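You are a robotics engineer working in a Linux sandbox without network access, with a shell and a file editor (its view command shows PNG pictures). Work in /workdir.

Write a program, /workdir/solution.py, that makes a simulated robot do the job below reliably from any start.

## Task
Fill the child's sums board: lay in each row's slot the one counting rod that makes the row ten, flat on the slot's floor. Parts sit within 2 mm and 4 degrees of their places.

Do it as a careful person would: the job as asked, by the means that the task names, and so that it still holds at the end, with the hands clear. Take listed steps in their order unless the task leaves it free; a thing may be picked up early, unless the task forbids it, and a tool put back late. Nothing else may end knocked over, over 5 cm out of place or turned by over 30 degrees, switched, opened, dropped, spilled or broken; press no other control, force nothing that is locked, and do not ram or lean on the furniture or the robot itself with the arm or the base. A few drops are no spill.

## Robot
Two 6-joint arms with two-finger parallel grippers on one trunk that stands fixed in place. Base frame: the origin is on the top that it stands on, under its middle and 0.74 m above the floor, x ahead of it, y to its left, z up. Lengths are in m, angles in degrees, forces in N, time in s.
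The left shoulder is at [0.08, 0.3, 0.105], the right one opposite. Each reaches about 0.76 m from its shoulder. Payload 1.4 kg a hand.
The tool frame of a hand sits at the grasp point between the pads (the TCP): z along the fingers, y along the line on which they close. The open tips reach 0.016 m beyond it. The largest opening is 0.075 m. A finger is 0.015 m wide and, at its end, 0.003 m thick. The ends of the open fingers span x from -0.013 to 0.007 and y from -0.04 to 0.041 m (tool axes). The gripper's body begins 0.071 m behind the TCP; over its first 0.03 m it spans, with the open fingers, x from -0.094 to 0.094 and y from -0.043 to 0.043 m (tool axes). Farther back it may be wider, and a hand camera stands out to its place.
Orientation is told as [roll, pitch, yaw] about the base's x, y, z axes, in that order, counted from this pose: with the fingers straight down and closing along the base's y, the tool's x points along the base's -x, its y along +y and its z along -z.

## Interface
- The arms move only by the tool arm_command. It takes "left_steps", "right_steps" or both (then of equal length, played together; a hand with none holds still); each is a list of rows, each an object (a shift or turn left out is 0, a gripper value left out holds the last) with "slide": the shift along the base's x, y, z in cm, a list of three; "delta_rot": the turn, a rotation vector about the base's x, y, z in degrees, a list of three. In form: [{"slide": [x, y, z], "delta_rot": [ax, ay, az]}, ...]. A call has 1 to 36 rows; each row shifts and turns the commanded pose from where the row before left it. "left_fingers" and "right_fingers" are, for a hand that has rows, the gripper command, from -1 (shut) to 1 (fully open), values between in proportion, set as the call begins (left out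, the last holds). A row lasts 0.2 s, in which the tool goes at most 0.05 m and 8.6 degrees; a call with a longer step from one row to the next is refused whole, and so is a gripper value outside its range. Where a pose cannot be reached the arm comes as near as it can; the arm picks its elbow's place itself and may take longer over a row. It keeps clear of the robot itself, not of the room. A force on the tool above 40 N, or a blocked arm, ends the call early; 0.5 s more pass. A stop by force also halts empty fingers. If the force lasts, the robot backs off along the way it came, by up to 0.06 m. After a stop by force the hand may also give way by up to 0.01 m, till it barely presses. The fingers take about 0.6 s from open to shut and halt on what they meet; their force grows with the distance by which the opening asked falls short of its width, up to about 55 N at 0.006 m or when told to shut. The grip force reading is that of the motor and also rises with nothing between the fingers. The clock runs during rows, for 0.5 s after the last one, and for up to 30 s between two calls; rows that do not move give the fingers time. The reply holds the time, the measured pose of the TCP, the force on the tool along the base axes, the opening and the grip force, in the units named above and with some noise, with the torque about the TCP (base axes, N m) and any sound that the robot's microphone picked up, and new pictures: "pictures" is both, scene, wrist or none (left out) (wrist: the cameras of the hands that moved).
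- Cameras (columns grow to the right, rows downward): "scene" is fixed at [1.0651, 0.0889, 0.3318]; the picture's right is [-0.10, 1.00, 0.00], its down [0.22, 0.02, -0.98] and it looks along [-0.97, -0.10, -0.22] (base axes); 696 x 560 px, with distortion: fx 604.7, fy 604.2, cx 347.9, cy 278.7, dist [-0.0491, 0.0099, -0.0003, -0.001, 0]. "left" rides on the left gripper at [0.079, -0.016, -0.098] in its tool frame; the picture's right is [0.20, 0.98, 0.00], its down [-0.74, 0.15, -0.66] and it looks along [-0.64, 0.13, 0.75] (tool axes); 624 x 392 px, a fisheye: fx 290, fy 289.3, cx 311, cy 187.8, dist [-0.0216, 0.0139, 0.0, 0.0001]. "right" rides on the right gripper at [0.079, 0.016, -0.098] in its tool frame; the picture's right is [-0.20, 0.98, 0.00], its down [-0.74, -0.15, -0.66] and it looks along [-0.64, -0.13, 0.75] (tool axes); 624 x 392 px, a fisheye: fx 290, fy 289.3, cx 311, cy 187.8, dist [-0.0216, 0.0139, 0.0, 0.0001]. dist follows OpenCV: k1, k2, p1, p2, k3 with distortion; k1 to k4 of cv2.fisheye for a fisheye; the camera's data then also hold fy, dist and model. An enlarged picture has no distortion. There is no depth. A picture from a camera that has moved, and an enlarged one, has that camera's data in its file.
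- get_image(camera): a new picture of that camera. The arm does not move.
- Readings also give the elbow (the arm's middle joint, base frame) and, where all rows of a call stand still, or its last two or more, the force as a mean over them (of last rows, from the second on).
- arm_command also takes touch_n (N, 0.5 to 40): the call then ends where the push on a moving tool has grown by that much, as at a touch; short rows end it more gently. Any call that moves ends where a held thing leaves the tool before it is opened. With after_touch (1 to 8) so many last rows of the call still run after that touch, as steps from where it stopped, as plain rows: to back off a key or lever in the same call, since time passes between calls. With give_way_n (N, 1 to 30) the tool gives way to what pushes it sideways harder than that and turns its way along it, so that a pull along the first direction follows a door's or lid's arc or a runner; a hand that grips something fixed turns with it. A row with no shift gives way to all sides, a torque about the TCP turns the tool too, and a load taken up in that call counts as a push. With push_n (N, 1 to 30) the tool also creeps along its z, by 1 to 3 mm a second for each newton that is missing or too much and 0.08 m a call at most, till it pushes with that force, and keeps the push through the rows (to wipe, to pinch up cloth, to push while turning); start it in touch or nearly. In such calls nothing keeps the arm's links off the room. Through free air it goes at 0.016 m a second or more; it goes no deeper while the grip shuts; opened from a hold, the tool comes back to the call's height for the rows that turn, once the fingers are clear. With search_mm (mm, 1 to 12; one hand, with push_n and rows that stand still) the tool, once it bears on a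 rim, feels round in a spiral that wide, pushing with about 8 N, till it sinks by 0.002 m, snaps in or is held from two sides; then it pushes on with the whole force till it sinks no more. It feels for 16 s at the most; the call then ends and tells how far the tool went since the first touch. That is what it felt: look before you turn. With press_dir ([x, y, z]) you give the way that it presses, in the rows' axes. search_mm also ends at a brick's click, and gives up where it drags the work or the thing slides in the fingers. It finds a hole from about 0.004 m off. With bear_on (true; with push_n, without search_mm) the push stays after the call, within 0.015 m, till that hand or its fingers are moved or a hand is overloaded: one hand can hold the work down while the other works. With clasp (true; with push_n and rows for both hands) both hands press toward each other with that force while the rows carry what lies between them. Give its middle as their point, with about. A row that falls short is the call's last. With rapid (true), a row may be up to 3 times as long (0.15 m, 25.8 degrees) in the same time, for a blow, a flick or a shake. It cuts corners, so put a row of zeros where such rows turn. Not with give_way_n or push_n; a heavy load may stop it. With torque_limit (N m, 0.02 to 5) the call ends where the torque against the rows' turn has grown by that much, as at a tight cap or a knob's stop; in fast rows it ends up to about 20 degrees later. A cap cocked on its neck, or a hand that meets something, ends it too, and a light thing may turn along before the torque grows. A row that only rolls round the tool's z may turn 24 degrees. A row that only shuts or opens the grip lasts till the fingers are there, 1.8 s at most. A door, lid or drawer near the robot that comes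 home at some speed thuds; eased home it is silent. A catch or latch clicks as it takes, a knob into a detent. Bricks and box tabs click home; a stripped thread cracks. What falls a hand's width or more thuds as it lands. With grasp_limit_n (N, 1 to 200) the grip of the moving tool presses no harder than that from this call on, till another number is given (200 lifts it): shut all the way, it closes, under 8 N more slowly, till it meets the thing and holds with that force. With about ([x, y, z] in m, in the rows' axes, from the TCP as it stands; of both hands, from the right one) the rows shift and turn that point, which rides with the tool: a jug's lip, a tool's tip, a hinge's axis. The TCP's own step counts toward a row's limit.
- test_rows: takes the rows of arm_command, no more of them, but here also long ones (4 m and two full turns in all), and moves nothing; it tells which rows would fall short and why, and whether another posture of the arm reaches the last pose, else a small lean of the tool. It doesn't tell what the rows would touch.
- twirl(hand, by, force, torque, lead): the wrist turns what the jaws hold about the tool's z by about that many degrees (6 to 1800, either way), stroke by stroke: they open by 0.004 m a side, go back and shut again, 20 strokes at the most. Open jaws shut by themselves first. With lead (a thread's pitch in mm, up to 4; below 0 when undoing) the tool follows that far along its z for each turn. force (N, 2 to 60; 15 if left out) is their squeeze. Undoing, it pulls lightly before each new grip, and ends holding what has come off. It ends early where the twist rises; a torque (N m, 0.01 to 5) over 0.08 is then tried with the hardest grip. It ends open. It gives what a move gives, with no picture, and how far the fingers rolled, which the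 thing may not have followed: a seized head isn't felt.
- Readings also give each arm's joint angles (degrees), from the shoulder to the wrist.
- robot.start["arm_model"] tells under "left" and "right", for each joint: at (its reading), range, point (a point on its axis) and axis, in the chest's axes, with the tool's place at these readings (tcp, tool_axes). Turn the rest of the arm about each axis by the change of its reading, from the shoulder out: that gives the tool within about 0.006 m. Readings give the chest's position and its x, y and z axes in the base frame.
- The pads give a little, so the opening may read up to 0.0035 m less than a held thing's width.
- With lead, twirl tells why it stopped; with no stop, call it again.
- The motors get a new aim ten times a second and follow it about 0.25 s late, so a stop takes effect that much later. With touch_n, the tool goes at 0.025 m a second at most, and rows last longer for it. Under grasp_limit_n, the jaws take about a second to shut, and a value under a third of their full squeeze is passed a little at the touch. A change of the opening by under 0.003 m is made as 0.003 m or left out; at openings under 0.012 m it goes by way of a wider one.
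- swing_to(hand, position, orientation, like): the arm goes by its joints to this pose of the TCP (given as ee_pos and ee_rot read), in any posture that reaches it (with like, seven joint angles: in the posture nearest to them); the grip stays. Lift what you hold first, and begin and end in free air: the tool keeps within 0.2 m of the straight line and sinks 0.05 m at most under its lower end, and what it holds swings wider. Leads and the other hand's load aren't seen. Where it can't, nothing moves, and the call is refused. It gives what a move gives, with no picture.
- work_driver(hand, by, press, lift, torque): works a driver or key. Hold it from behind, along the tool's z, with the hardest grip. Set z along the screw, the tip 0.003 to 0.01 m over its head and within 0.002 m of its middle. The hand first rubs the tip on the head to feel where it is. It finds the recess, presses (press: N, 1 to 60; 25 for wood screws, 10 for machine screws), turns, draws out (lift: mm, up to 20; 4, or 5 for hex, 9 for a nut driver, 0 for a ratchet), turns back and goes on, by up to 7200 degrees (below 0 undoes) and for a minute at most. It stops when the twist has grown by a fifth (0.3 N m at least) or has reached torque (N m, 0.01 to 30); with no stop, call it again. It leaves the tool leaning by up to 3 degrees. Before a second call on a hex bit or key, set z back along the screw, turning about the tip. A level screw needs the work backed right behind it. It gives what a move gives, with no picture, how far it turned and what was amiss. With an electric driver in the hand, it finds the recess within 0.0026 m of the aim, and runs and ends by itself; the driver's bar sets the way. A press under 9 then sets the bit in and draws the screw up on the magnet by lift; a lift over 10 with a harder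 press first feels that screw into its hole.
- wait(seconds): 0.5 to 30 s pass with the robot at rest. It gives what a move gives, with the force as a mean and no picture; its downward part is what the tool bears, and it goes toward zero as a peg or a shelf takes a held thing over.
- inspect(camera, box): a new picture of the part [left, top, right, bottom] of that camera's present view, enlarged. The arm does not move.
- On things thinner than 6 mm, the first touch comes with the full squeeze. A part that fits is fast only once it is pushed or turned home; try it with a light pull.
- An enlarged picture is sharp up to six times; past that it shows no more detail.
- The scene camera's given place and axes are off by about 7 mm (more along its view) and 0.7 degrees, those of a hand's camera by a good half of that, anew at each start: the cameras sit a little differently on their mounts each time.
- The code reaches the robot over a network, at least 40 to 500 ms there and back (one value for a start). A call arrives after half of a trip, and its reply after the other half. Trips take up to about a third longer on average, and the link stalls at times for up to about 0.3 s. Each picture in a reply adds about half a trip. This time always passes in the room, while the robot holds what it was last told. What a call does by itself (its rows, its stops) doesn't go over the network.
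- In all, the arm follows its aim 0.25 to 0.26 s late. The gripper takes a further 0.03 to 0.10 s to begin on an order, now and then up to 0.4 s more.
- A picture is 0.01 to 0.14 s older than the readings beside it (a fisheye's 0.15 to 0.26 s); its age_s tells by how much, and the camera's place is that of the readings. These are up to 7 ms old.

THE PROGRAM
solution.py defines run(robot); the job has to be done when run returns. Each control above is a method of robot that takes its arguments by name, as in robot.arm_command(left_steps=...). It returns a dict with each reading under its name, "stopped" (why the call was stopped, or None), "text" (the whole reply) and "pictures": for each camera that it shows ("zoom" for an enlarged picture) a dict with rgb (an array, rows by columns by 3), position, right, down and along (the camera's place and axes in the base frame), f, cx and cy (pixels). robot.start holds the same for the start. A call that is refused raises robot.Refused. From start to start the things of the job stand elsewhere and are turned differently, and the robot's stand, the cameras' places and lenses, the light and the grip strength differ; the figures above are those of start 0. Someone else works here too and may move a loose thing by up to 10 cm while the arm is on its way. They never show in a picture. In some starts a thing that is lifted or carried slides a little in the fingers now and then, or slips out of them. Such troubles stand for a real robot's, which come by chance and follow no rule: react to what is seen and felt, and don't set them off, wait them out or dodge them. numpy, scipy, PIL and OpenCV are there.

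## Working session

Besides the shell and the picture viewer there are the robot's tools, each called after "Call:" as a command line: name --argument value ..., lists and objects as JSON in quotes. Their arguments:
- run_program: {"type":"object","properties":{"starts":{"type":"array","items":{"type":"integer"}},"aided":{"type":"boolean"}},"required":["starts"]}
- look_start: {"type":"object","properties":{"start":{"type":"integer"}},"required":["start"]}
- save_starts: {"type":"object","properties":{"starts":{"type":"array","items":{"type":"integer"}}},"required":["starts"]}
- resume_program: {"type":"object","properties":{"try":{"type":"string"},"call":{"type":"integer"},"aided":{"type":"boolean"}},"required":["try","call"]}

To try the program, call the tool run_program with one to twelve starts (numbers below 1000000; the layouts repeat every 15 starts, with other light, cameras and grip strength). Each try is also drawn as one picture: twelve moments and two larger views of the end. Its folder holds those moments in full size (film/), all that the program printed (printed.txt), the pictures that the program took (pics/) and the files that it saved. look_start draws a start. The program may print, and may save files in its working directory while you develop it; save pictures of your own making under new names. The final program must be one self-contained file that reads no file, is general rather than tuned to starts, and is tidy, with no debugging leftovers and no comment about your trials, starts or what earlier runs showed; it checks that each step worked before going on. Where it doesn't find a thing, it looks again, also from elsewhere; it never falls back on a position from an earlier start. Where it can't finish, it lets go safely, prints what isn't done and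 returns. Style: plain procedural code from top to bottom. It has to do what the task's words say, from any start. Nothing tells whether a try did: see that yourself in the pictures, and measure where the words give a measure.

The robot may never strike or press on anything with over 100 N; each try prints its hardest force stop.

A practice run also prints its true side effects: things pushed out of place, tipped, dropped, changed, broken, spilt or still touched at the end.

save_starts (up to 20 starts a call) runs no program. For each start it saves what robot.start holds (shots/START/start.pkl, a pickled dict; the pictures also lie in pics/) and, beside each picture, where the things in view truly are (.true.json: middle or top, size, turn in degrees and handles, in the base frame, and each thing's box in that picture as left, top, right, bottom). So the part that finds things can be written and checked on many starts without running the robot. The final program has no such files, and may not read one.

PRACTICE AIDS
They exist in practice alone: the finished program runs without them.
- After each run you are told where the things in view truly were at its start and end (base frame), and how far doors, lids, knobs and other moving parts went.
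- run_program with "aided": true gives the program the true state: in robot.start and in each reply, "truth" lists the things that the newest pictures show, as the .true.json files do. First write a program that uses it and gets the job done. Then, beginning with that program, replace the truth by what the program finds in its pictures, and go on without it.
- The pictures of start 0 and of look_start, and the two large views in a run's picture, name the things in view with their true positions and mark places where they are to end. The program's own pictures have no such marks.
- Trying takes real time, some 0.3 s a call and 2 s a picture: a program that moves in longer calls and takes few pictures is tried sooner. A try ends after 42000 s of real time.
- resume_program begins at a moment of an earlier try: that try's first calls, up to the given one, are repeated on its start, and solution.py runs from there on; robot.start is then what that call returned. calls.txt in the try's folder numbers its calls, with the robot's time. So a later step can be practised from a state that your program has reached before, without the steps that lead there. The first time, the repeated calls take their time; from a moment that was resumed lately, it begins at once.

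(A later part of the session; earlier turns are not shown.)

```bash
cd /workdir && ls -la . src && cat src/a_head.py src/b_arm.py
```

```text
.:
total 160
drwxr-xr-x  8 agent agent  4096 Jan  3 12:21 .
drwxr-xr-x 22 root  root   4096 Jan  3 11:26 ..
-rw-r--r--  1 agent agent  2199 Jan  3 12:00 an2.py
-rw-r--r--  1 agent agent 33796 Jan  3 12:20 boardobs.pkl
-rw-r--r--  1 agent agent  4045 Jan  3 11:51 fitboard.py
-rw-r--r--  1 agent agent  1275 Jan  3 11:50 geo.py
-rw-r--r--  1 agent agent  1183 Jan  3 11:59 kin.py
-rw-r--r--  1 agent agent  1131 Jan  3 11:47 lay.py
-rw-r--r--  1 agent agent   819 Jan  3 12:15 lib.py
-rw-r--r--  1 agent agent   450 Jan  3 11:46 mont.py
drwxr-xr-x  2 agent agent  4096 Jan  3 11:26 pics
drwxr-xr-x 11 agent agent  4096 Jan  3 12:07 runs
-rw-r--r--  1 agent agent   524 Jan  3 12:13 sheet.py
drwxr-xr-x 42 agent agent  4096 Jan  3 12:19 shots
-rw-r--r--  1 agent agent   312 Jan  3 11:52 show.py
-rw-r--r--  1 agent agent 19850 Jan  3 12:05 solution.py
drwxr-xr-x  2 agent agent  4096 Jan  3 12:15 src
drwxr-xr-x  3 agent agent  4096 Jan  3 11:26 start0
-rw-r--r--  1 agent agent  1006 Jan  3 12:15 t_board.py
-rw-r--r--  1 agent agent  1196 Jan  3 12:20 t_cal.py
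-rw-r--r--  1 agent agent  1768 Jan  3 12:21 t_geom.py
-rw-r--r--  1 agent agent   671 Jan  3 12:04 t_plan.py
-rw-r--r--  1 agent agent  1261 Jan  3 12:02 t_reach.py
-rw-r--r--  1 agent agent   649 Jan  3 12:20 t_res.py
-rw-r--r--  1 agent agent   411 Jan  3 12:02 truth.py
drwxr-xr-x  2 agent agent  4096 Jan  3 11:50 v
-rw-r--r--  1 agent agent  1917 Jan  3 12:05 x_collect.py

src:
total 48
drwxr-xr-x 2 agent agent 4096 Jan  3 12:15 .
drwxr-xr-x 8 agent agent 4096 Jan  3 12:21 ..
-rw-r--r-- 1 agent agent 2783 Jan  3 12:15 a_head.py
-rw-r--r-- 1 agent agent 6810 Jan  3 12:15 b_arm.py
-rw-r--r-- 1 agent agent 9054 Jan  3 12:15 c1_view.py
-rw-r--r-- 1 agent agent 6572 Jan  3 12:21 c2_board.py
-rw-r--r-- 1 agent agent 4598 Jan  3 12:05 d_plan.py
"""Fill the sums board: lay the counting rod of length 10 - n in the slot of row n."""
from types import SimpleNamespace as Record

import cv2
import numpy as np
from scipy import ndimage
from scipy.optimize import least_squares
from scipy.spatial.transform import Rotation

# The job's things, in metres. The board's frame lies on the table under its middle, with x along
# the rows toward "=10". A rod's frame lies at its middle, with x along it.
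UNIT = 0.018
ROW_PITCH = 0.030
BOARD_HALF = (0.124, 0.160)
BOARD_TOP = 0.016
SLOT_FLOOR = 0.008
SLOT_PLAY = 0.00045
SQUARE_HALF = 0.0073
SQUARE_TOP = BOARD_TOP + 0.0009
NAMES = dict(enumerate("red orange yellow green teal blue purple pink brown white".split(), 1))

# The robot.
JOINTS = [0, 1, 3, 4, 5, 6]
DEAD_BAND = np.array([0.42, 0.9, 0.6, 0.8, 0.5, 0.55])
FULL_OPENING = 0.075
TIP_REACH = 0.016
PICK_OPENING = 0.032
MAX_REACH = 0.055
WORK_HALF_WIDTH = 0.40
HAND_OUTLINE = [(0.094, 0, -0.098), (0.04, 0, -0.098), (0.005, 0.045, -0.075), (0.005, -0.045, -0.075),
                (-0.045, 0.045, -0.075), (-0.045, -0.045, -0.075), (-0.094, 0.045, -0.075),
                (-0.094, -0.045, -0.075), (-0.094, 0, -0.075)]
FINGER_PARTS = [[(x, y, z) for xs, thick, z in part for x in xs for y in (0, thick)] for part in (
    (((-0.005, 0.006), 0.003, 0.016), ((-0.018, 0.006), 0.009, -0.004)),
    (((-0.018, 0.006), 0.009, -0.004), ((-0.05, 0.006), 0.026, -0.036), ((-0.094, 0.006), 0.026, -0.056)))]
GRIPPER_BODY = [(x, y, z) for x in (-0.094, 0.008) for y in (-0.046, 0.046) for z in (-0.054, -0.1)]
DOWN = np.diag([-1.0, 1.0, -1.0])


# ---------------------------------------------------------------- poses

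def pose(turn=(0, 0, 0), shift=(0, 0, 0)):
    """A 4 x 4 pose from a rotation (matrix, or vector in degrees) and a shift."""
    m = np.eye(4)
    turn = np.asarray(turn, float)
    m[:3, :3] = turn if turn.ndim == 2 else cv2.Rodrigues(np.radians(turn))[0]
    m[:3, 3] = shift
    return m


def inverse(m):
    return pose(m[:3, :3].T, -m[:3, :3].T @ m[:3, 3])


def apply(m, points):
    return np.asarray(points, float) @ m[:3, :3].T + m[:3, 3]


def turn_of(m):
    """The rotation vector of a pose, in degrees."""
    return Rotation.from_matrix(m[:3, :3]).as_rotvec(degrees=True)


def heading(vector):
    return np.degrees(np.arctan2(vector[1], vector[0]))


def wrap(angle, period=360.0):
    return (angle + period / 2) % period - period / 2


def flat_pose(x, y, yaw, z=0.0):
    return pose((0, 0, yaw), (x, y, z))


def blend(a, b, share):
    """The pose that lies this share of the way from a to b."""
    turn = pose(turn_of(b @ inverse(a)) * share)[:3, :3]
    return pose(turn @ a[:3, :3], a[:3, 3] + share * (b[:3, 3] - a[:3, 3]))


def raised(m, height):
    return pose(shift=(0, 0, height)) @ m


# ---------------------------------------------------------------- the arms' geometry

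def make_arm(robot, name):
    model = robot.start["arm_model"][name]
    chest = np.array(robot.start["chest position"])
    axes = np.array(model["axis"], float)[JOINTS]
    tool_axes = Rotation.from_matrix(np.array(model["tool_axes"]).T).as_matrix()
    arm = Record(robot=robot, name=name,
                 at=np.array(model["at"])[JOINTS], limits=np.array(model["range"])[JOINTS],
                 points=np.array(model["point"])[JOINTS] + chest,
                 axes=axes / np.linalg.norm(axes, axis=1)[:, None],
                 tool=pose(tool_axes, np.array(model["tcp"]) + chest),
                 offsets=np.zeros(6), sag=np.zeros(6), lag=np.array([-DEAD_BAND, DEAD_BAND]),
                 push=np.zeros(6))
    arm.base = arm.points[0, :2]
    arm.mount = inverse(arm.tool) @ camera_pose(robot.start["pictures"][name])
    take_readings(arm, robot.start)
    arm.command = read_pose(arm, robot.start)
    arm.goal = arm.q.copy()
    return arm


def chain(arm, q):
    """The tool's pose, and each joint's axis and place, at the joint angles q."""
    m = np.eye(4)
    axes, points = np.zeros((6, 3)), np.zeros((6, 3))
    for j in range(6):
        axes[j], points[j] = m[:3, :3] @ arm.axes[j], apply(m, arm.points[j])
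        step = pose(arm.axes[j] * (q[j] - arm.at[j]))
        step[:3, 3] = arm.points[j] - step[:3, :3] @ arm.points[j]
        m = m @ step
    return m @ arm.tool, axes, points


def jacobian(tool, axes, points):
    """Metres and radians of the tool for each radian of the joints."""
    return np.vstack([np.cross(axes, tool[:3, 3] - points).T, axes.T])


def bend(arm, q):
    """By how much the true joint angles exceed the read ones: fixed offsets and sag."""
    tool, axes, points = chain(arm, q)
    hand = apply(tool, (-0.04, 0, -0.14))
    return arm.offsets + arm.sag * -np.cross(axes, hand - points)[:, 2]


def true_tool(arm, q):
    return chain(arm, q + bend(arm, q))[0]


def solve(arm, target, q=None):
    """Joint readings that truly put the tool at the target, or None where there are none."""
    if q is None:
        q = arm.at + np.array([0, -5, 20, -15, 0, 0])
        wrist = apply(target, (-0.044, 0, -0.15))
        swing = wrap(heading(wrist[:2] - arm.base) - heading(arm.points[3, :2] - arm.base))
        q[0] += swing * arm.axes[0, 2]
        q[5] += wrap(heading(target[:3, 0]) - heading(arm.tool[:3, 0]) - swing) * arm.axes[5, 2]
    q = q + bend(arm, q)
    for _ in range(40):
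        tool, axes, points = chain(arm, q)
        miss = np.r_[target[:3, 3] - tool[:3, 3], np.radians(turn_of(target @ inverse(tool)))]
        if np.abs(miss).max() < 1e-5:
            return q - bend(arm, q - bend(arm, q))
        step = np.degrees(np.linalg.lstsq(jacobian(tool, axes, points), miss, rcond=1e-4)[0])
        q = q + step * min(1.0, 20 / np.abs(step).max())
    return None


def joint_margin(arm, q):
    return min((q - arm.limits[:, 0]).min(), (arm.limits[:, 1] - q).min())


# ---------------------------------------------------------------- moving

def read_pose(arm, reply):
    turn = Rotation.from_euler("xyz", reply[arm.name + "_ee_rot"], degrees=True).as_matrix()
    return pose(turn @ DOWN, reply[arm.name + "_ee_pos"])


def take_readings(arm, reply):
    """Note the opening and the joint angles, sharpened by the finer reading of the tool's place."""
    q = np.array(reply[arm.name + "_joint angles"])[JOINTS]
    tool, axes, points = chain(arm, q)
    lever = np.radians(jacobian(tool, axes, points)[:3])
    miss = np.array(reply[arm.name + "_ee_pos"]) - tool[:3, 3]
    arm.q = q + lever.T @ np.linalg.solve(lever @ lever.T + 1e-5 * np.eye(3), miss)
    arm.opening = reply[arm.name + "_opening"]


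def rows_along(arm, poses):
    rows, last = [], arm.command
    for m in poses:
        rows.append({"slide": (100 * (m[:3, 3] - last[:3, 3])).tolist(),
                     "delta_rot": turn_of(m @ inverse(last)).tolist()})
        last = m
    return rows


def play(arm, path, opening=None, picture=False, learn=True):
    """Run through a list of joint angles, one a row, leading each joint by its friction's lag.

    Returns the reply; its "stopped" tells if the arm did not get through.
    """
    poses, last, travel = [], arm.goal, np.zeros(6)
    for q in path:
        step = q - last
        arm.push = np.clip(arm.push + step / 0.12, -1, 1)
        travel = np.where(step * travel < 0, 0, travel) + step
        lead = arm.lag.mean(0) + arm.push * (arm.lag[1] - arm.lag[0]) / 2
        poses.append(chain(arm, np.clip(q + lead, arm.limits[:, 0] + 1.5, arm.limits[:, 1] - 1.5))[0])
        last = q
    for first in range(0, len(poses), 36):
        part = poses[first:first + 36]
        call = {arm.name + "_steps": rows_along(arm, part)}
        if opening is not None:
            call[arm.name + "_fingers"] = 2 * opening / FULL_OPENING - 1
        if picture and first + 36 >= len(poses):
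            call["pictures"] = "wrist"
        reply = arm.robot.arm_command(**call)
        take_readings(arm, reply)
        arm.command, arm.goal = part[-1], last
        if reply["stopped"] or "short" in reply["text"]:
            reply["stopped"] = reply["stopped"] or "fell short"
            arm.command, arm.goal, arm.push = read_pose(arm, reply), arm.q.copy(), np.zeros(6)
            return reply
    if learn:
        for j in np.flatnonzero(np.abs(travel) > 0.8):
            arm.lag[int(travel[j] > 0), j] += 0.5 * np.clip(last[j] - arm.q[j], -0.6, 0.6)
    return reply


def eased(count):
    """Shares of the way for a move of so many rows that starts and ends gently."""
    return 0.5 - 0.5 * np.cos(np.pi * np.arange(1, count + 1) / count)


def row_count(a, b, speed):
    far = np.linalg.norm(b[:3, 3] - a[:3, 3]) / speed
    return int(np.ceil(max(2, 1.6 * far, 1.6 * np.linalg.norm(turn_of(b @ inverse(a))) / 6.5)))


def swing_path(arm, start, end):
    """Joint angles from start to end, evenly in each joint."""
    stations = [chain(arm, start + s * (end - start))[0] for s in np.linspace(0, 1, 9)]
    count = max(row_count(a, b, 0.04 / 8) for a, b in zip(stations, stations[1:]))
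    count = max(count, int(np.ceil(1.6 * 8 / 6.5 * max(
        np.linalg.norm(turn_of(b @ inverse(a))) for a, b in zip(stations, stations[1:])))))
    return [start + s * (end - start) for s in eased(count)]


def line_path(arm, start, target, speed=0.02):
    """Joint angles that take the tool straight from the joint angles start to a true pose."""
    origin, path = true_tool(arm, start), [start]
    for share in eased(row_count(origin, target, speed)):
        q = solve(arm, blend(origin, target, share), path[-1])
        if q is None:
            break
        path.append(q)
    return path[1:] or path
```

```bash
cd /workdir && cat src/c1_view.py src/c2_board.py src/d_plan.py
```

```text
# ---------------------------------------------------------------- pictures

def project(lens, points):
    """Pixels of points that are given in a camera's axes."""
    x, y, z = np.moveaxis(np.asarray(points, float), -1, 0)
    radius = np.maximum(np.hypot(x, y), 1e-12)
    k = lens["dist"]
    if lens["model"] == "fisheye":
        angle = np.arctan2(radius, z)
        scale = angle * np.polyval([k[3], k[2], k[1], k[0], 1], angle ** 2) / radius
    else:
        slope = np.minimum(radius / np.maximum(z, 1e-6), 1.5)
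        scale = slope * np.polyval([k[4], k[1], k[0], 1], slope ** 2) / radius
    return np.stack([lens["f"] * x * scale + lens["cx"], lens["fy"] * y * scale + lens["cy"]], -1)


def rays(lens, pixels):
    """Directions of pixels in a camera's axes."""
    flat = (np.asarray(pixels, float) - (lens["cx"], lens["cy"])) / (lens["f"], lens["fy"])
    radius = np.maximum(np.linalg.norm(flat, axis=-1, keepdims=True), 1e-9)
    angles = np.linspace(0, 1.5 if lens["model"] == "fisheye" else 0.9, 200)
    table = project(lens, np.c_[np.sin(angles), 0 * angles, np.cos(angles)])[:, 0]
    angle = np.interp(radius, (table - lens["cx"]) / lens["f"], angles)
    return np.concatenate([flat / radius * np.sin(angle), np.cos(angle)], -1)


def on_plane(view, pixels, height):
    """Where the rays of pixels meet a level plane."""
    direction = rays(view.lens, pixels) @ view.camera[:3, :3].T
    return view.camera[:3, 3] + direction * (height - view.camera[2, 3]) / np.minimum(direction[..., 2:], -1e-3)


def camera_pose(picture):
    axes = np.array([picture["right"], picture["down"], picture["along"]]).T
    return pose(Rotation.from_matrix(axes).as_matrix(), picture["position"])


def chroma(rgb):
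    """Red and blue against green, as logarithms: a colour apart from its brightness."""
    logs = np.log(np.maximum(rgb, 0) + 6)
    return np.stack([logs[..., 0] - logs[..., 1], logs[..., 2] - logs[..., 1]], -1)


def without_cast(rgb):
    """The picture with its commonest near-grey colour made grey."""
    sample = cv2.resize(rgb, None, fx=0.25, fy=0.25, interpolation=cv2.INTER_AREA).reshape(-1, 3)
    tints = chroma(sample[(sample.min(1) > 35) & (sample.max(1) < 245)])
    cast = np.zeros(2)
    for spread in (0.3, 0.2, 0.12):
        near = tints[np.linalg.norm(tints - cast, axis=1) < spread]
        if len(near) > 50:
            cast = np.median(near, axis=0)
    return (rgb * np.exp([-cast[0], 0, -cast[1]])).astype(np.float32)


def hand_mask(lens, mount, opening):
    """The pixels of a hand's camera that its own fingers and gripper cover."""
    mask = np.zeros(lens["rgb"].shape[:2], np.uint8)
    parts = [[(x, side * (opening / 2 + y), z) for x, y, z in part] for side in (-1, 1) for part in FINGER_PARTS]
    for part in parts + [GRIPPER_BODY]:
        corners = apply(inverse(mount), part)
        shares = np.linspace(0, 1, 5)[:, None, None, None]
        dense = (corners[:, None] * shares + corners[None] * (1 - shares)).reshape(-1, 3)
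        cv2.fillConvexPoly(mask, cv2.convexHull(np.round(project(lens, dense)).astype(np.int32)), 1)
    return cv2.dilate(mask, np.ones((5, 5), np.uint8)) > 0


def make_view(picture, arm=None):
    """A picture with its lens, the best guess of its camera's pose and the pixels that show the room."""
    rgb = without_cast(picture["rgb"])
    rows, columns = np.indices(rgb.shape[:2])
    clear = np.hypot(columns - picture["cx"], rows - picture["cy"]) < (
        295 if picture["model"] == "fisheye" else np.inf)
    clear[:2], clear[-2:], clear[:, :2], clear[:, -2:] = False, False, False, False
    view = Record(rgb=rgb, lens=picture, arm=arm, clear=clear, camera=camera_pose(picture))
    if arm is not None:
        view.q = arm.q.copy()
        view.camera = true_tool(arm, arm.q) @ arm.mount
        view.clear &= ~hand_mask(picture, arm.mount, arm.opening)
    return view


def sample(image, pixels):
    """The picture's values at an array of rows by columns of pixel places."""
    pixels = pixels.astype(np.float32)
    return cv2.remap(image, pixels[..., 0], pixels[..., 1], cv2.INTER_LINEAR)


def is_clear(view, pixels):
    height, width = view.clear.shape
    place = np.round(pixels).astype(int)
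    return view.clear[place[..., 1].clip(0, height - 1), place[..., 0].clip(0, width - 1)]


def hidden_by(boxes, eye, points):
    """Which points lie behind one of the boxes (pose and half sizes), as seen from the eye."""
    hidden = np.zeros(len(points), bool)
    for box, half in boxes:
        start = apply(inverse(box), eye)
        way = apply(inverse(box), points) - start + 1e-12
        near, far = (-half - start) / way, (half - start) / way
        enter, leave = np.minimum(near, far).max(1), np.maximum(near, far).min(1)
        hidden |= (enter < leave) & (enter < 0.995) & (leave > 0)
    return hidden


def top_view(view, frame, half, step):
    """The picture redrawn on the frame's xy plane, rows along y, and which of its cells are seen."""
    x, y = np.meshgrid(np.arange(-half[0], half[0] + step / 2, step), np.arange(-half[1], half[1] + step / 2, step))
    pixels = project(view.lens, apply(inverse(view.camera) @ frame, np.stack([x, y, 0 * x], -1)))
    return sample(cv2.GaussianBlur(view.rgb, (0, 0), 0.8), pixels), is_clear(view, pixels)


# ---------------------------------------------------------------- fitting edges

def edge_points(start, end, inward, spacing, inset=0.0015):
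    """Points along an edge, each as place, direction of the edge and direction to its inner side."""
    start, end = np.array(start, float), np.array(end, float)
    length = np.linalg.norm(end - start)
    along = (end - start) / length
    return [np.r_[start + along * s, along, inward]
            for s in np.linspace(inset, length - inset, max(3, int(length / spacing)))]


def find_edges(view, thing, edges, span, contrast):
    """Search across each edge point of a thing for the strongest step of the expected kind.

    `contrast` turns the colours outside and inside of each place into a score. Returns the pixels
    found, the edges' normals in the picture, the scores, and which points could be seen at all.
    """
    seen_from = inverse(view.camera) @ thing
    middle, ahead, inner = (project(view.lens, apply(seen_from, edges[:, :3] + 1e-4 * way))
                            for way in (0, edges[:, 3:6], edges[:, 6:9]))
    normal = (ahead - middle)[:, ::-1] * (1, -1)
    normal /= np.linalg.norm(normal, axis=1, keepdims=True) + 1e-12
    pixels_per_metre = ((inner - middle) * normal).sum(1) / 1e-4
    normal *= np.sign(pixels_per_metre)[:, None]
    distance = np.linalg.norm(apply(seen_from, edges[:, :3]), axis=1)
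    reach = np.clip(span * view.lens["f"] / distance, 2, 24)
    offsets = np.arange(-np.ceil(reach.max()) - 2, np.ceil(reach.max()) + 2.1, 0.5)
    places = middle[:, None] + normal[:, None] * offsets[None, :, None]
    sideways = normal[:, None, ::-1] * (0.7, -0.7)
    profile = (sample(view.rgb, places + sideways) + sample(view.rgb, places - sideways)) / 2
    outside, inside = (profile[:, :-8] + profile[:, 1:-7]) / 2, (profile[:, 8:] + profile[:, 7:-1]) / 2
    clear = is_clear(view, places)
    offsets = offsets[4:-4]
    score = contrast(outside, inside) * (clear[:, :-8] & clear[:, 8:]) * (np.abs(offsets) <= reach[:, None])
    index = np.arange(len(edges))
    best = np.argmax(score * (1 - 0.3 * (offsets / reach[:, None]) ** 2), axis=1)

    # The edge's fine place is the middle of the colour change around the best step.
    change = (inside - outside)[index, best]
    window = best[:, None] + np.arange(9)
    slope = np.maximum(np.diff((profile[index[:, None], window] * change[:, None]).sum(2), axis=1), 0) ** 2
    shift = offsets[best] + (slope * (np.arange(8) - 3.5) * 0.5).sum(1) / (slope.sum(1) + 1e-9)
    visible = is_clear(view, middle - 2 * normal) & is_clear(view, middle + 2 * normal)
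    return middle + normal * shift[:, None], normal, score[index, best], visible


def fit_pose(view, thing, points, pixels, normals, prior, spread, tolerance):
    """The thing's pose that brings its edge points onto the pixels, and each point's miss.

    `spread` tells how far it may lie from the prior, in degrees and metres along its own axes.
    """
    to_camera = inverse(view.camera) @ prior

    def misses(x):
        moved = to_camera @ pose(x[:3], x[3:])
        return ((project(view.lens, apply(moved, points)) - pixels) * normals).sum(1)

    now = inverse(prior) @ thing
    x = np.r_[turn_of(now), now[:3, 3]]
    steps = np.diag([0.01] * 3 + [1e-5] * 3)
    for _ in range(5):
        miss = misses(x)
        slopes = np.array([(misses(x + step) - miss) / step.sum() for step in steps]).T
        scale = max(tolerance, 1.5 * np.median(np.abs(miss)))
        weight = 1 / (1 + (miss / scale) ** 2) ** 2 / (3 * scale) ** 2
        matrix = slopes.T * weight @ slopes + np.diag(1 / np.square(spread))
        x = x - np.linalg.solve(matrix, slopes.T * weight @ miss + x / np.square(spread))
    return prior @ pose(x[:3], x[3:]), misses(x)


# ---------------------------------------------------------------- seeing the board

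def board_edges():
    """Edge points of the board. Their last figure is a slot's size, 0 for a square, -1 for the rim."""
    def frame(x0, x1, y0, y1, z, kind, spacing):
        sides = (((x0, y0), (x1, y0), (0, 1)), ((x0, y1), (x1, y1), (0, -1)),
                 ((x0, y0), (x0, y1), (1, 0)), ((x1, y0), (x1, y1), (-1, 0)))
        return [np.r_[point, kind] for a, b, inward in sides
                for point in edge_points(a + (z,), b + (z,), inward + (0,), spacing, 0.003)]

    edges = frame(-BOARD_HALF[0], BOARD_HALF[0], -BOARD_HALF[1], BOARD_HALF[1], BOARD_TOP, -1, 0.006)
    for size in NAMES:
        y, half = (5.5 - size) * ROW_PITCH, UNIT / 2 + SLOT_PLAY
        edges += frame((5 - size) * UNIT - SLOT_PLAY, 5 * UNIT + SLOT_PLAY, y - half, y + half, BOARD_TOP, size, 0.004)
        for x in (np.arange(10 - size) - 4.5) * UNIT:
            edges += frame(x - SQUARE_HALF, x + SQUARE_HALF, y - SQUARE_HALF, y + SQUARE_HALF, SQUARE_TOP, 0, 0.005)
    return np.array(edges)


BOARD_EDGES = board_edges()


def warmth(rgb):
    """How far a colour lies toward wood's (about 0.7) and from the squares' blue (about -0.5)."""
    return np.log((np.maximum(rgb[..., 0], 0) + 6) / (np.maximum(rgb[..., 2], 0) + 6))


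def fit_board(view, board, rods, spans):
    """Fit the board, tilt and height included, to its edges. Returns its pose, the share of the
    visible edge points that agree with it, and those points."""
    prior, eye = board, view.camera[:3, 3]
    places = apply(board, BOARD_EDGES[:, :3])
    sight = apply(inverse(board), eye) - BOARD_EDGES[:, :3]
    distance = np.linalg.norm(sight, axis=1)
    usable = (is_clear(view, project(view.lens, apply(inverse(view.camera), places))) & (sight[:, 2] > 0.22 * distance)
              & ~hidden_by([(rod, rod_half(k) + 0.002) for k, rod in rods.items()], eye, places)
              & ((BOARD_EDGES[:, 9] >= 0) | ((sight * BOARD_EDGES[:, 6:9]).sum(1) > 0)))
    # The narrow gaps between the squares of a row show only from near by.
    gap = 0.0034 * view.lens["f"] / distance * np.hypot(sight[:, 1], sight[:, 2]) / distance
    usable &= (BOARD_EDGES[:, 9] != 0) | (np.abs(BOARD_EDGES[:, 4]) < 0.5) | (gap > 2.5)
    edges = BOARD_EDGES[usable]
    kind = edges[:, 9:10]

    def contrast(outside, inside):
        out, inn = warmth(outside), warmth(inside)
        darker = np.log((outside[..., 1] + 6) / (inside[..., 1] + 6))
        square = (out - inn) * (out > 0.1) * (inn < 0.1) * (inside[..., 2] > 0.9 * outside[..., 2])
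        return np.where(kind == 0, square, np.where(kind > 0, 1.5 * darker * (out > 0.35) * (inn > 0.3),
                                                    1.2 * (inn - out) * (inn > 0.35) * (out < 0.35)))

    for span in spans:
        if len(edges) < 60:
            return prior, 0.0, edges[:0]
        pixels, normals, score, visible = find_edges(view, board, edges, span, contrast)
        good = visible & (score > 0.3)
        if good.sum() < 60:
            return prior, 0.0, edges[:0]
        board, miss = fit_pose(view, board, edges[good, :3], pixels[good], normals[good], prior,
                               [5, 5, 5, 0.03, 0.03, 0.03], max(0.5, 500 * span))
    good[good] = np.abs(miss) < 0.8
    crosswise = np.abs(edges[:, 4]) > 0.5
    shares = [(good & group).sum() / ((visible & group).sum() + 3) for group in (crosswise, ~crosswise)]
    return board, min(shares), edges[good]


def board_pattern(x, y):
    """The board's warmth and its slots' darkness at places in its frame."""
    size = np.clip(np.round(5.5 - y / ROW_PITCH), 1, 10)
    across = np.abs(y - (5.5 - size) * ROW_PITCH)
    in_row = np.abs(x) < 5 * UNIT
    slot = in_row & (across < UNIT / 2) & (x > (5 - size) * UNIT)
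    square = in_row & ~slot & (across < SQUARE_HALF) & (np.abs(x % UNIT - UNIT / 2) < SQUARE_HALF)
    wood = (np.abs(x) < BOARD_HALF[0]) & (np.abs(y) < BOARD_HALF[1])
    return np.dstack([0.7 * wood - 1.1 * square, 0.7 * slot]).astype(np.float32)


def board_candidates(view, around, reach, angles, count):
    """Poses near a given one at which the board's pattern matches the picture best."""
    step, half = 0.004, 0.224
    rgb, seen = top_view(view, raised(around, BOARD_TOP), (half + reach, half + reach), step)
    warm = np.clip(warmth(rgb), -0.5, 0.7)
    bright = np.log(rgb[..., 1] + 6)
    dark = np.clip(ndimage.grey_closing(bright, size=(7, 7)) - bright, 0, 0.7) * (warm > 0.35)
    shown = (np.dstack([warm, dark]) * seen[..., None]).astype(np.float32)
    x, y = np.meshgrid(*[np.arange(-half, half + step / 2, step)] * 2)
    found = []
    for angle in angles:
        c, s = np.cos(np.radians(angle)), np.sin(np.radians(angle))
        u, v = c * x + s * y, c * y - s * x
        inside = ((np.abs(u) < BOARD_HALF[0] + 0.012) & (np.abs(v) < BOARD_HALF[1] + 0.012)).astype(np.float32)
        pattern = cv2.GaussianBlur(board_pattern(u, v), (0, 0), 0.8)
        score = (2 * cv2.matchTemplate(shown, pattern, cv2.TM_CCORR)
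                 - 0.7 * cv2.matchTemplate(seen.astype(np.float32), (pattern ** 2).sum(2), cv2.TM_CCORR)
                 - 0.3 * cv2.matchTemplate((shown ** 2).sum(2), inside, cv2.TM_CCORR))
        for row, column in np.argwhere((score == ndimage.maximum_filter(score, 5)) & (score > 0.8 * score.max())):
            found.append((score[row, column], column * step - reach, row * step - reach, angle))
    chosen = []
    for _, x, y, angle in sorted(found, reverse=True):
        if len(chosen) < count and all(np.hypot(x - a, y - b) > 0.012 or abs(angle - c) > 8 for a, b, c in chosen):
            chosen.append((x, y, angle))
    return [around @ flat_pose(*place) for place in chosen]


def see_board(view, expected, rods, search):
    """The board's pose as this picture shows it, with the edge points that agree; or None."""
    spans = (0.006, 0.004, 0.002, 0.001)
    if expected is not None:
        board, share, points = fit_board(view, expected, rods, spans)
        if share > 0.75 or not search:
            return (board, points) if share > 0.6 else None
        guesses = [expected] + board_candidates(view, expected, 0.12, range(-20, 21, 4), 4)
    else:
        guesses = board_candidates(view, flat_pose(0.28, 0, 0), 0.44, range(0, 360, 5), 4)
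    fits = [fit_board(view, guess, rods, (0.007,) + spans) for guess in guesses]
    board, share, points = max(fits, key=lambda fit: fit[1] ** 2 * len(fit[2]), default=(None, 0, []))
    return (board, points) if share > 0.55 and len(points) > 200 else None


# ---------------------------------------------------------------- choosing a grip

def slot_pose(board, size):
    """Where the rod of this size belongs."""
    return board @ pose(shift=((5 - size / 2) * UNIT, (5.5 - size) * ROW_PITCH, SLOT_FLOOR + UNIT / 2))


def grip_pose(size, turn, pitch, reach):
    """The tool in a rod's frame, with the fingertips `reach` from the end nearest the camera."""
    tips = (size * UNIT / 2 - reach, 0, -0.002 + 0.005 * abs(np.sin(np.radians(pitch))))
    return (pose((0, 0, turn)) @ pose(np.diag([1.0, -1.0, -1.0]), tips) @ pose((0, pitch, 0))
            @ pose(shift=(0.002, 0, -TIP_REACH)))


def box_distance(box, half, points):
    """Distance of points from a box with this pose and these half sizes."""
    return np.linalg.norm(np.maximum(np.abs(apply(inverse(box), points)) - half, 0), axis=-1)


def rod_half(size):
    return np.array([size, 1, 1]) * UNIT / 2


def finger_room(job, size, tool):
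    """The least gap between the opened fingers and the board or another rod."""
    side = PICK_OPENING / 2
    outline = [(x, s * (side + thick), z) for s in (-1, 1)
               for x, thick, z in ((0.006, 0.003, 0.016), (-0.008, 0.003, 0.016), (0.006, 0.006, 0.006),
                                   (-0.005, 0.006, 0.006), (-0.017, 0.006, 0.006), (-0.026, 0.009, -0.004))]
    points = apply(tool, outline)
    gaps = [box_distance(rod, rod_half(k), points).min() for k, rod in job.rods.items() if k != size]
    gaps.append(box_distance(job.board, np.r_[BOARD_HALF, BOARD_TOP], points).min())
    return min(gaps)


def leaned(arm, tool, angle):
    """The pose tipped about the fingertips so that the wrist comes nearer to the arm's base."""
    tips = apply(tool, (0, 0, TIP_REACH))
    out = (tips[:2] - arm.base) / np.linalg.norm(tips[:2] - arm.base)
    return pose((angle * out[1], -angle * out[0], 0), tips) @ pose(shift=-tips) @ tool


def within_reach(arm, tool, most=30, q=None):
    """Joint angles for the pose, leaned by no more than it takes, and that lean; or None."""
    for angle in range(0, most + 1, 3):
        found = solve(arm, leaned(arm, tool, angle), q)
        if found is not None and joint_margin(arm, found) >= 5:
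            return found, angle
        if found is not None and found[3] < arm.limits[3, 1] - 5:
            break
    return None, 0


def strain(job, arm, tool, most_lean):
    """How awkward a pose is for an arm; infinite where it is out of reach."""
    if np.linalg.norm(tool[:2, 3] - arm.base) > 0.66:
        return np.inf
    q, lean = within_reach(arm, tool, most_lean)
    if q is None:
        return np.inf
    body = apply(tool, HAND_OUTLINE)
    room = min(np.linalg.norm(body[:, :2] - place, axis=1).min() - radius for place, radius in job.posts)
    outward = np.abs(apply(inverse(job.board), body)[:, 0]).max()
    return (lean + max(0, 14 - joint_margin(arm, q)) * 0.3 + max(0, 0.04 - room) * 150
            + max(0, outward - WORK_HALF_WIDTH) * 150)


def grip_choices(job, size):
    """All ways to take a rod and lay it in its slot, the best first."""
    rod, slot = job.rods[size], slot_pose(job.board, size)
    quarter = 90 if size == 1 else 180
    upright = wrap(heading(rod[:3, 0]) - heading(slot[:3, 0]), quarter) - wrap(
        heading(rod[:3, 0]) - heading(slot[:3, 0]))
    middle = min(size * UNIT / 2, MAX_REACH)
    reaches = [middle] + [r for r in (0.04, 0.025, 0.012) if middle - 0.006 > r > 0.15 * size * UNIT]
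    choices = []
    for arm in job.arms:
        for pitch in (0, -8, 8, -16, 16, -24, 24):
            laying = {}
            for turn in (0, 180):
                tool = slot @ grip_pose(size, turn, pitch, middle)
                laying[turn] = strain(job, arm, raised(tool, 0.015), 0)
            if np.isinf(min(laying.values())):
                continue
            for turn in range(0, 360, quarter):
                for reach in reaches:
                    grip = grip_pose(size, turn, pitch, reach)
                    cost = strain(job, arm, rod @ grip, 9)
                    cost += max(0, 0.006 - finger_room(job, size, rod @ grip)) * 2000
                    cost += abs(pitch) * 0.12 + (middle - reach) * 80
                    for lay_turn, lay_cost in laying.items():
                        turned = abs(wrap(turn - upright - lay_turn)) > 45
                        choices.append(Record(cost=cost + lay_cost + 3 * turned, arm=arm, turn=turn,
                                              pitch=pitch, reach=reach, lay_turn=lay_turn))
    return sorted((c for c in choices if np.isfinite(c.cost)), key=lambda c: c.cost)
```

```bash
cd /workdir && cat lib.py truth.py sheet.py x_collect.py t_board.py t_cal.py t_geom.py
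```

```text
import glob,pickle,time,sys
from truth import truth
from sheet import sheet
exec(''.join(open(f).read() for f in sorted(glob.glob('/workdir/src/*.py'))))
np.set_printoptions(precision=2,suppress=True,linewidth=200)
def start_of(s):
    return Record(start=pickle.load(open(f'/workdir/shots/{s}/start.pkl','rb')))
def outline(im,view,M,half,col=(255,0,255),k=1):
    import itertools
    C=np.array(list(itertools.product((-1,1),repeat=3)))
    for i in range(8):
        for j in range(i):
            if abs(C[i]-C[j]).sum()==2:
                P=np.linspace(C[i],C[j],12)*half
                cv2.polylines(im,[np.round(((project(view.lens,apply(inverse(view.camera)@M,P))+.5)*k-.5)*8).astype(np.int32)],False,col,1,cv2.LINE_AA,3)
def u8(v): return np.clip(v.rgb*110/np.median(v.rgb[v.clear]),0,255).astype(np.uint8)
import json
N="red orange yellow green teal blue purple pink brown white".split()
def truth(s):
    T={}
    for c in ('scene','left','right'):
        for t in json.load(open(f'/workdir/shots/{s%15}/pics/000_{c}.true.json'))['things']:
            n=t['name'].split()[0]
            if n=='sums': T[0]=t['centre'][:2]+[t['yaw']]
            elif n in N: T[N.index(n)+1]=t['centre'][:2]+[t['yaw']]
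    return T
import cv2,numpy as np
def sheet(ims,cols,name='v/a.png',scale=1,gain=False):
    h=max(i.shape[0] for i in ims);w=max(i.shape[1] for i in ims);rows=(len(ims)+cols-1)//cols
    M=np.zeros((rows*h,cols*w,3),np.uint8)
    for n,i in enumerate(ims):
        if i.ndim==2: i=np.dstack([i]*3)
        M[n//cols*h:n//cols*h+i.shape[0],n%cols*w:n%cols*w+i.shape[1]]=i
    if scale!=1: M=cv2.resize(M,None,fx=scale,fy=scale,interpolation=cv2.INTER_AREA if scale<1 else cv2.INTER_CUBIC)
    cv2.imwrite('/workdir/'+name,M[...,::-1])
import pickle
TRUTH=%TRUTH%
def run(robot):
    b=[t for t in robot.start['truth'] if t['name']=='sums board'][0]
    T=min(TRUTH,key=lambda t:np.hypot(t[0][0]-b['centre'][0],t[0][1]-b['centre'][1]))
    arms=[make_arm(robot,h) for h in('left','right')]
    job=Record(arms=arms,board=flat_pose(*T[0]),rods={k:flat_pose(*T[k],UNIT/2) for k in range(1,11)},posts=[(np.zeros(2),.015)]+[(a.base,.04) for a in arms])
    log=[]
    def go(a,q,tag,opening=None,pic=True,path=None):
        r=play(a,path or swing_path(a,a.goal,q),opening,pic)
        r.pop('truth',None)
        print(a.name,tag,(a.q-q).round(2),r['stopped'],(a.lag).round(2).tolist() if tag[0]=='slot' else '')
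        if r['stopped']: print(r['text'][:400])
        if pic:
            r2=robot.get_image(camera=a.name) if tag[0]=='x' else r
            log.append((tag,a.name,a.q.copy(),q,r))
    park=np.array([0,-10,95,85,90,0.])
    for a in arms:
        for i,az in enumerate((0,30,60)):
            go(a,park+[az,0,0,0,0,0],('survey',az),opening=(0.075,0.0,0.0)[i])
        go(a,park,('park',),pic=False,opening=PICK_OPENING)
    last=None
    for k in range(10,0,-1):
        c=grip_choices(job,k)[0];a=c.arm
        if last is not None and last is not a: go(last,park,('park',),pic=False)
        last=a
        G=job.rods[k]@grip_pose(k,c.turn,c.pitch,c.reach);S=slot_pose(job.board,k)@grip_pose(k,c.lay_turn,c.pitch,c.reach)
        print(k,a.name,round(c.cost,1),c.turn,c.pitch,c.reach,c.lay_turn)
        for tag,M in(('rod',raised(G,.045)),('slot',raised(S,.04))):
            q=within_reach(a,M)[0]
            if q is None: print('no ik');continue
            t=robot.test_rows(**{a.name+'_steps':rows_along(a,[chain(a,x)[0] for x in swing_path(a,a.goal,q)[1::2]+[q,within_reach(a,raised(M,-.045),q=q)[0]]])})['text']
            if 'every' not in t: print('TEST',t)
            go(a,q,(tag,k))
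    pickle.dump(log,open('log.pkl','wb'))
from lib import *
out={};ims=[]
for s in(14,2,8,9,20,27):
    L=pickle.load(open(f'runs/005_start{s}/log.pkl','rb'));rb=start_of(s);T=truth(s);B=flat_pose(*T[0])
    arms={h:make_arm(rb,h) for h in('left','right')};line='';t=time.time()
    for i,(tag,h,q,qg,r) in enumerate(L):
        a=arms[h];take_readings(a,r);v=make_view(r['pictures'][h],a)
        f=see_board(v,None if tag[0]=='survey' else B,{},True)
        if f is None: line+=f' {tag[0][:2]}{tag[1]}:-';continue
        sh=fit_board(v,f[0],{},(.001,))[1]
        d=inverse(B)@f[0]
        line+=f' {tag[0][:2]}{tag[1]}:{len(f[1])}/{sh:.2f}'+('!!%s'%(d[:3,3]*1000) if np.linalg.norm(d[:3,3])>.035 else '')
        out[s,i]=(h,a.q.copy(),inverse(v.camera)@f[0],f[1][:,:3].mean(0),len(f[1]),tag)
        if s in(14,27) and i in(0,2,7): im=u8(v);im[~v.clear]//=2;im[~v.clear,0]+=60;outline(im,v,raised(f[0],.008),np.r_[BOARD_HALF,.008]);ims.append(im)
    print(s,round(time.time()-t),line)
pickle.dump(out,open('boardobs.pkl','wb'));sheet(ims,2)
from lib import *
O=pickle.load(open('boardobs.pkl','rb'))
for s in(14,2,8,9,20,27):
    rb=start_of(s);T=truth(s);B=flat_pose(*T[0]);L=pickle.load(open(f'runs/005_start{s}/log.pkl','rb'))
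    for h in('left','right'):
        a=make_arm(rb,h);m0=a.mount.copy()
        ob=[v for k,v in O.items() if k[0]==s and v[0]==h and v[4]>300]
        if len(ob)<8: continue
        sg=[]
        prev=0
        dirs={}
        for i,l in enumerate(L):
            if l[1]==h:
                dirs[tuple(np.round(l[2],0))]=None
        def res(x,full=False):
            a.offsets=x[:6];a.sag=np.r_[0,x[6:10],0];M=m0@pose(x[10:13],x[13:16]/1000);r=[]
            Bx=B@flat_pose(x[16]/1000,x[17]/1000,x[18])
            for _,q,CB,c,n,tag in ob:
                E=inverse(Bx)@true_tool(a,q)@M@CB
                r.append(np.r_[(apply(E,c)-c)*1000,turn_of(E)])
            r=np.array(r)
            if full: return r
            return np.r_[(r/[1,1,1,.25,.25,.25]).ravel(),x/np.r_[[2]*6,[8]*4,[.4]*3,[3]*3,[.5,.5,.5]]]
        f=least_squares(res,np.zeros(19),loss='soft_l1');x=f.x;r=res(x,True)
        print(s,h,len(ob),'off',x[:6],'sag',x[6:10],'mount',x[10:16],'\n    rms',r.std(0),'max',abs(r).max(0))
from lib import *
import lib
obs=[]
for s in(27,20,9,2,14,8):
    L=pickle.load(open(f'runs/005_start{s}/log.pkl','rb'));rb=start_of(s);B=flat_pose(*truth(s)[0])
    for i in(7,11,13,15,17,19):
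        tag,h,q,qg,r=L[i];a=make_arm(rb,h);take_readings(a,r);v=make_view(r['pictures'][h],a)
        f=see_board(v,B,{},True)
        if f is None: continue
        keep={}
        fe=find_edges
        def spy(*x): keep['a']=x;keep['r']=fe(*x);return keep['r']
        lib.find_edges=spy;b,sh,_=fit_board(v,f[0],{},(.0015,));lib.find_edges=fe
        if sh<.5: continue
        e=keep['a'][2];px,n,sc,vis=keep['r'];g=vis&(sc>.3)
        obs.append((v,b,e[g],px[g],n[g]))
names='slotw endL endR sqhalf squ sqz rimL rimR rimv'.split()
def D(e):
    k=e[:,9];inn=e[:,6:9];X=np.zeros((len(e),3,9));cr=abs(e[:,4])>.5
    X[:,:,0]=-inn*((k>0)&~cr)[:,None];X[:,:,1]=-inn*((k>0)&(e[:,6]>.5))[:,None];X[:,:,2]=-inn*((k>0)&(e[:,6]<-.5))[:,None]
    X[:,:,3]=-inn*(k==0)[:,None];X[:,2,5]=k==0
    X[:,:,6]=-inn*((k<0)&(e[:,6]>.5))[:,None];X[:,:,7]=-inn*((k<0)&(e[:,6]<-.5))[:,None];X[:,:,8]=-inn*((k<0)&~cr)[:,None]
    return X
g=np.zeros(9);X=[np.zeros(6) for o in obs]
for it in range(6):
    H=np.eye(9)*1e-3;rhs=np.zeros(9);al=[]
    for i,(v,b,e,px,n) in enumerate(obs):
        De=D(e)
        f=lambda x:((project(v.lens,apply(inverse(v.camera)@b@pose(x[:3],x[3:6]/1000),e[:,:3]+De@x[6:]/1000))-px)*n).sum(1)
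        x=np.r_[X[i],g];r=f(x);Jm=np.array([(f(x+d*.01)-r)/.01 for d in np.eye(15)]).T;w=1/(1+(r/.5)**2)
        A=Jm.T*w@Jm;c=Jm.T*w@r;Ai=np.linalg.inv(A[:6,:6]);X[i]=X[i]-Ai@c[:6]
        H+=A[6:,6:]-A[6:,:6]@Ai@A[:6,6:];rhs+=c[6:]-A[6:,:6]@Ai@c[:6];al+=list(abs(r))
    g-=np.linalg.solve(H,rhs)
print(len(obs),np.median(al),dict(zip(names,g.round(2).tolist())))
```

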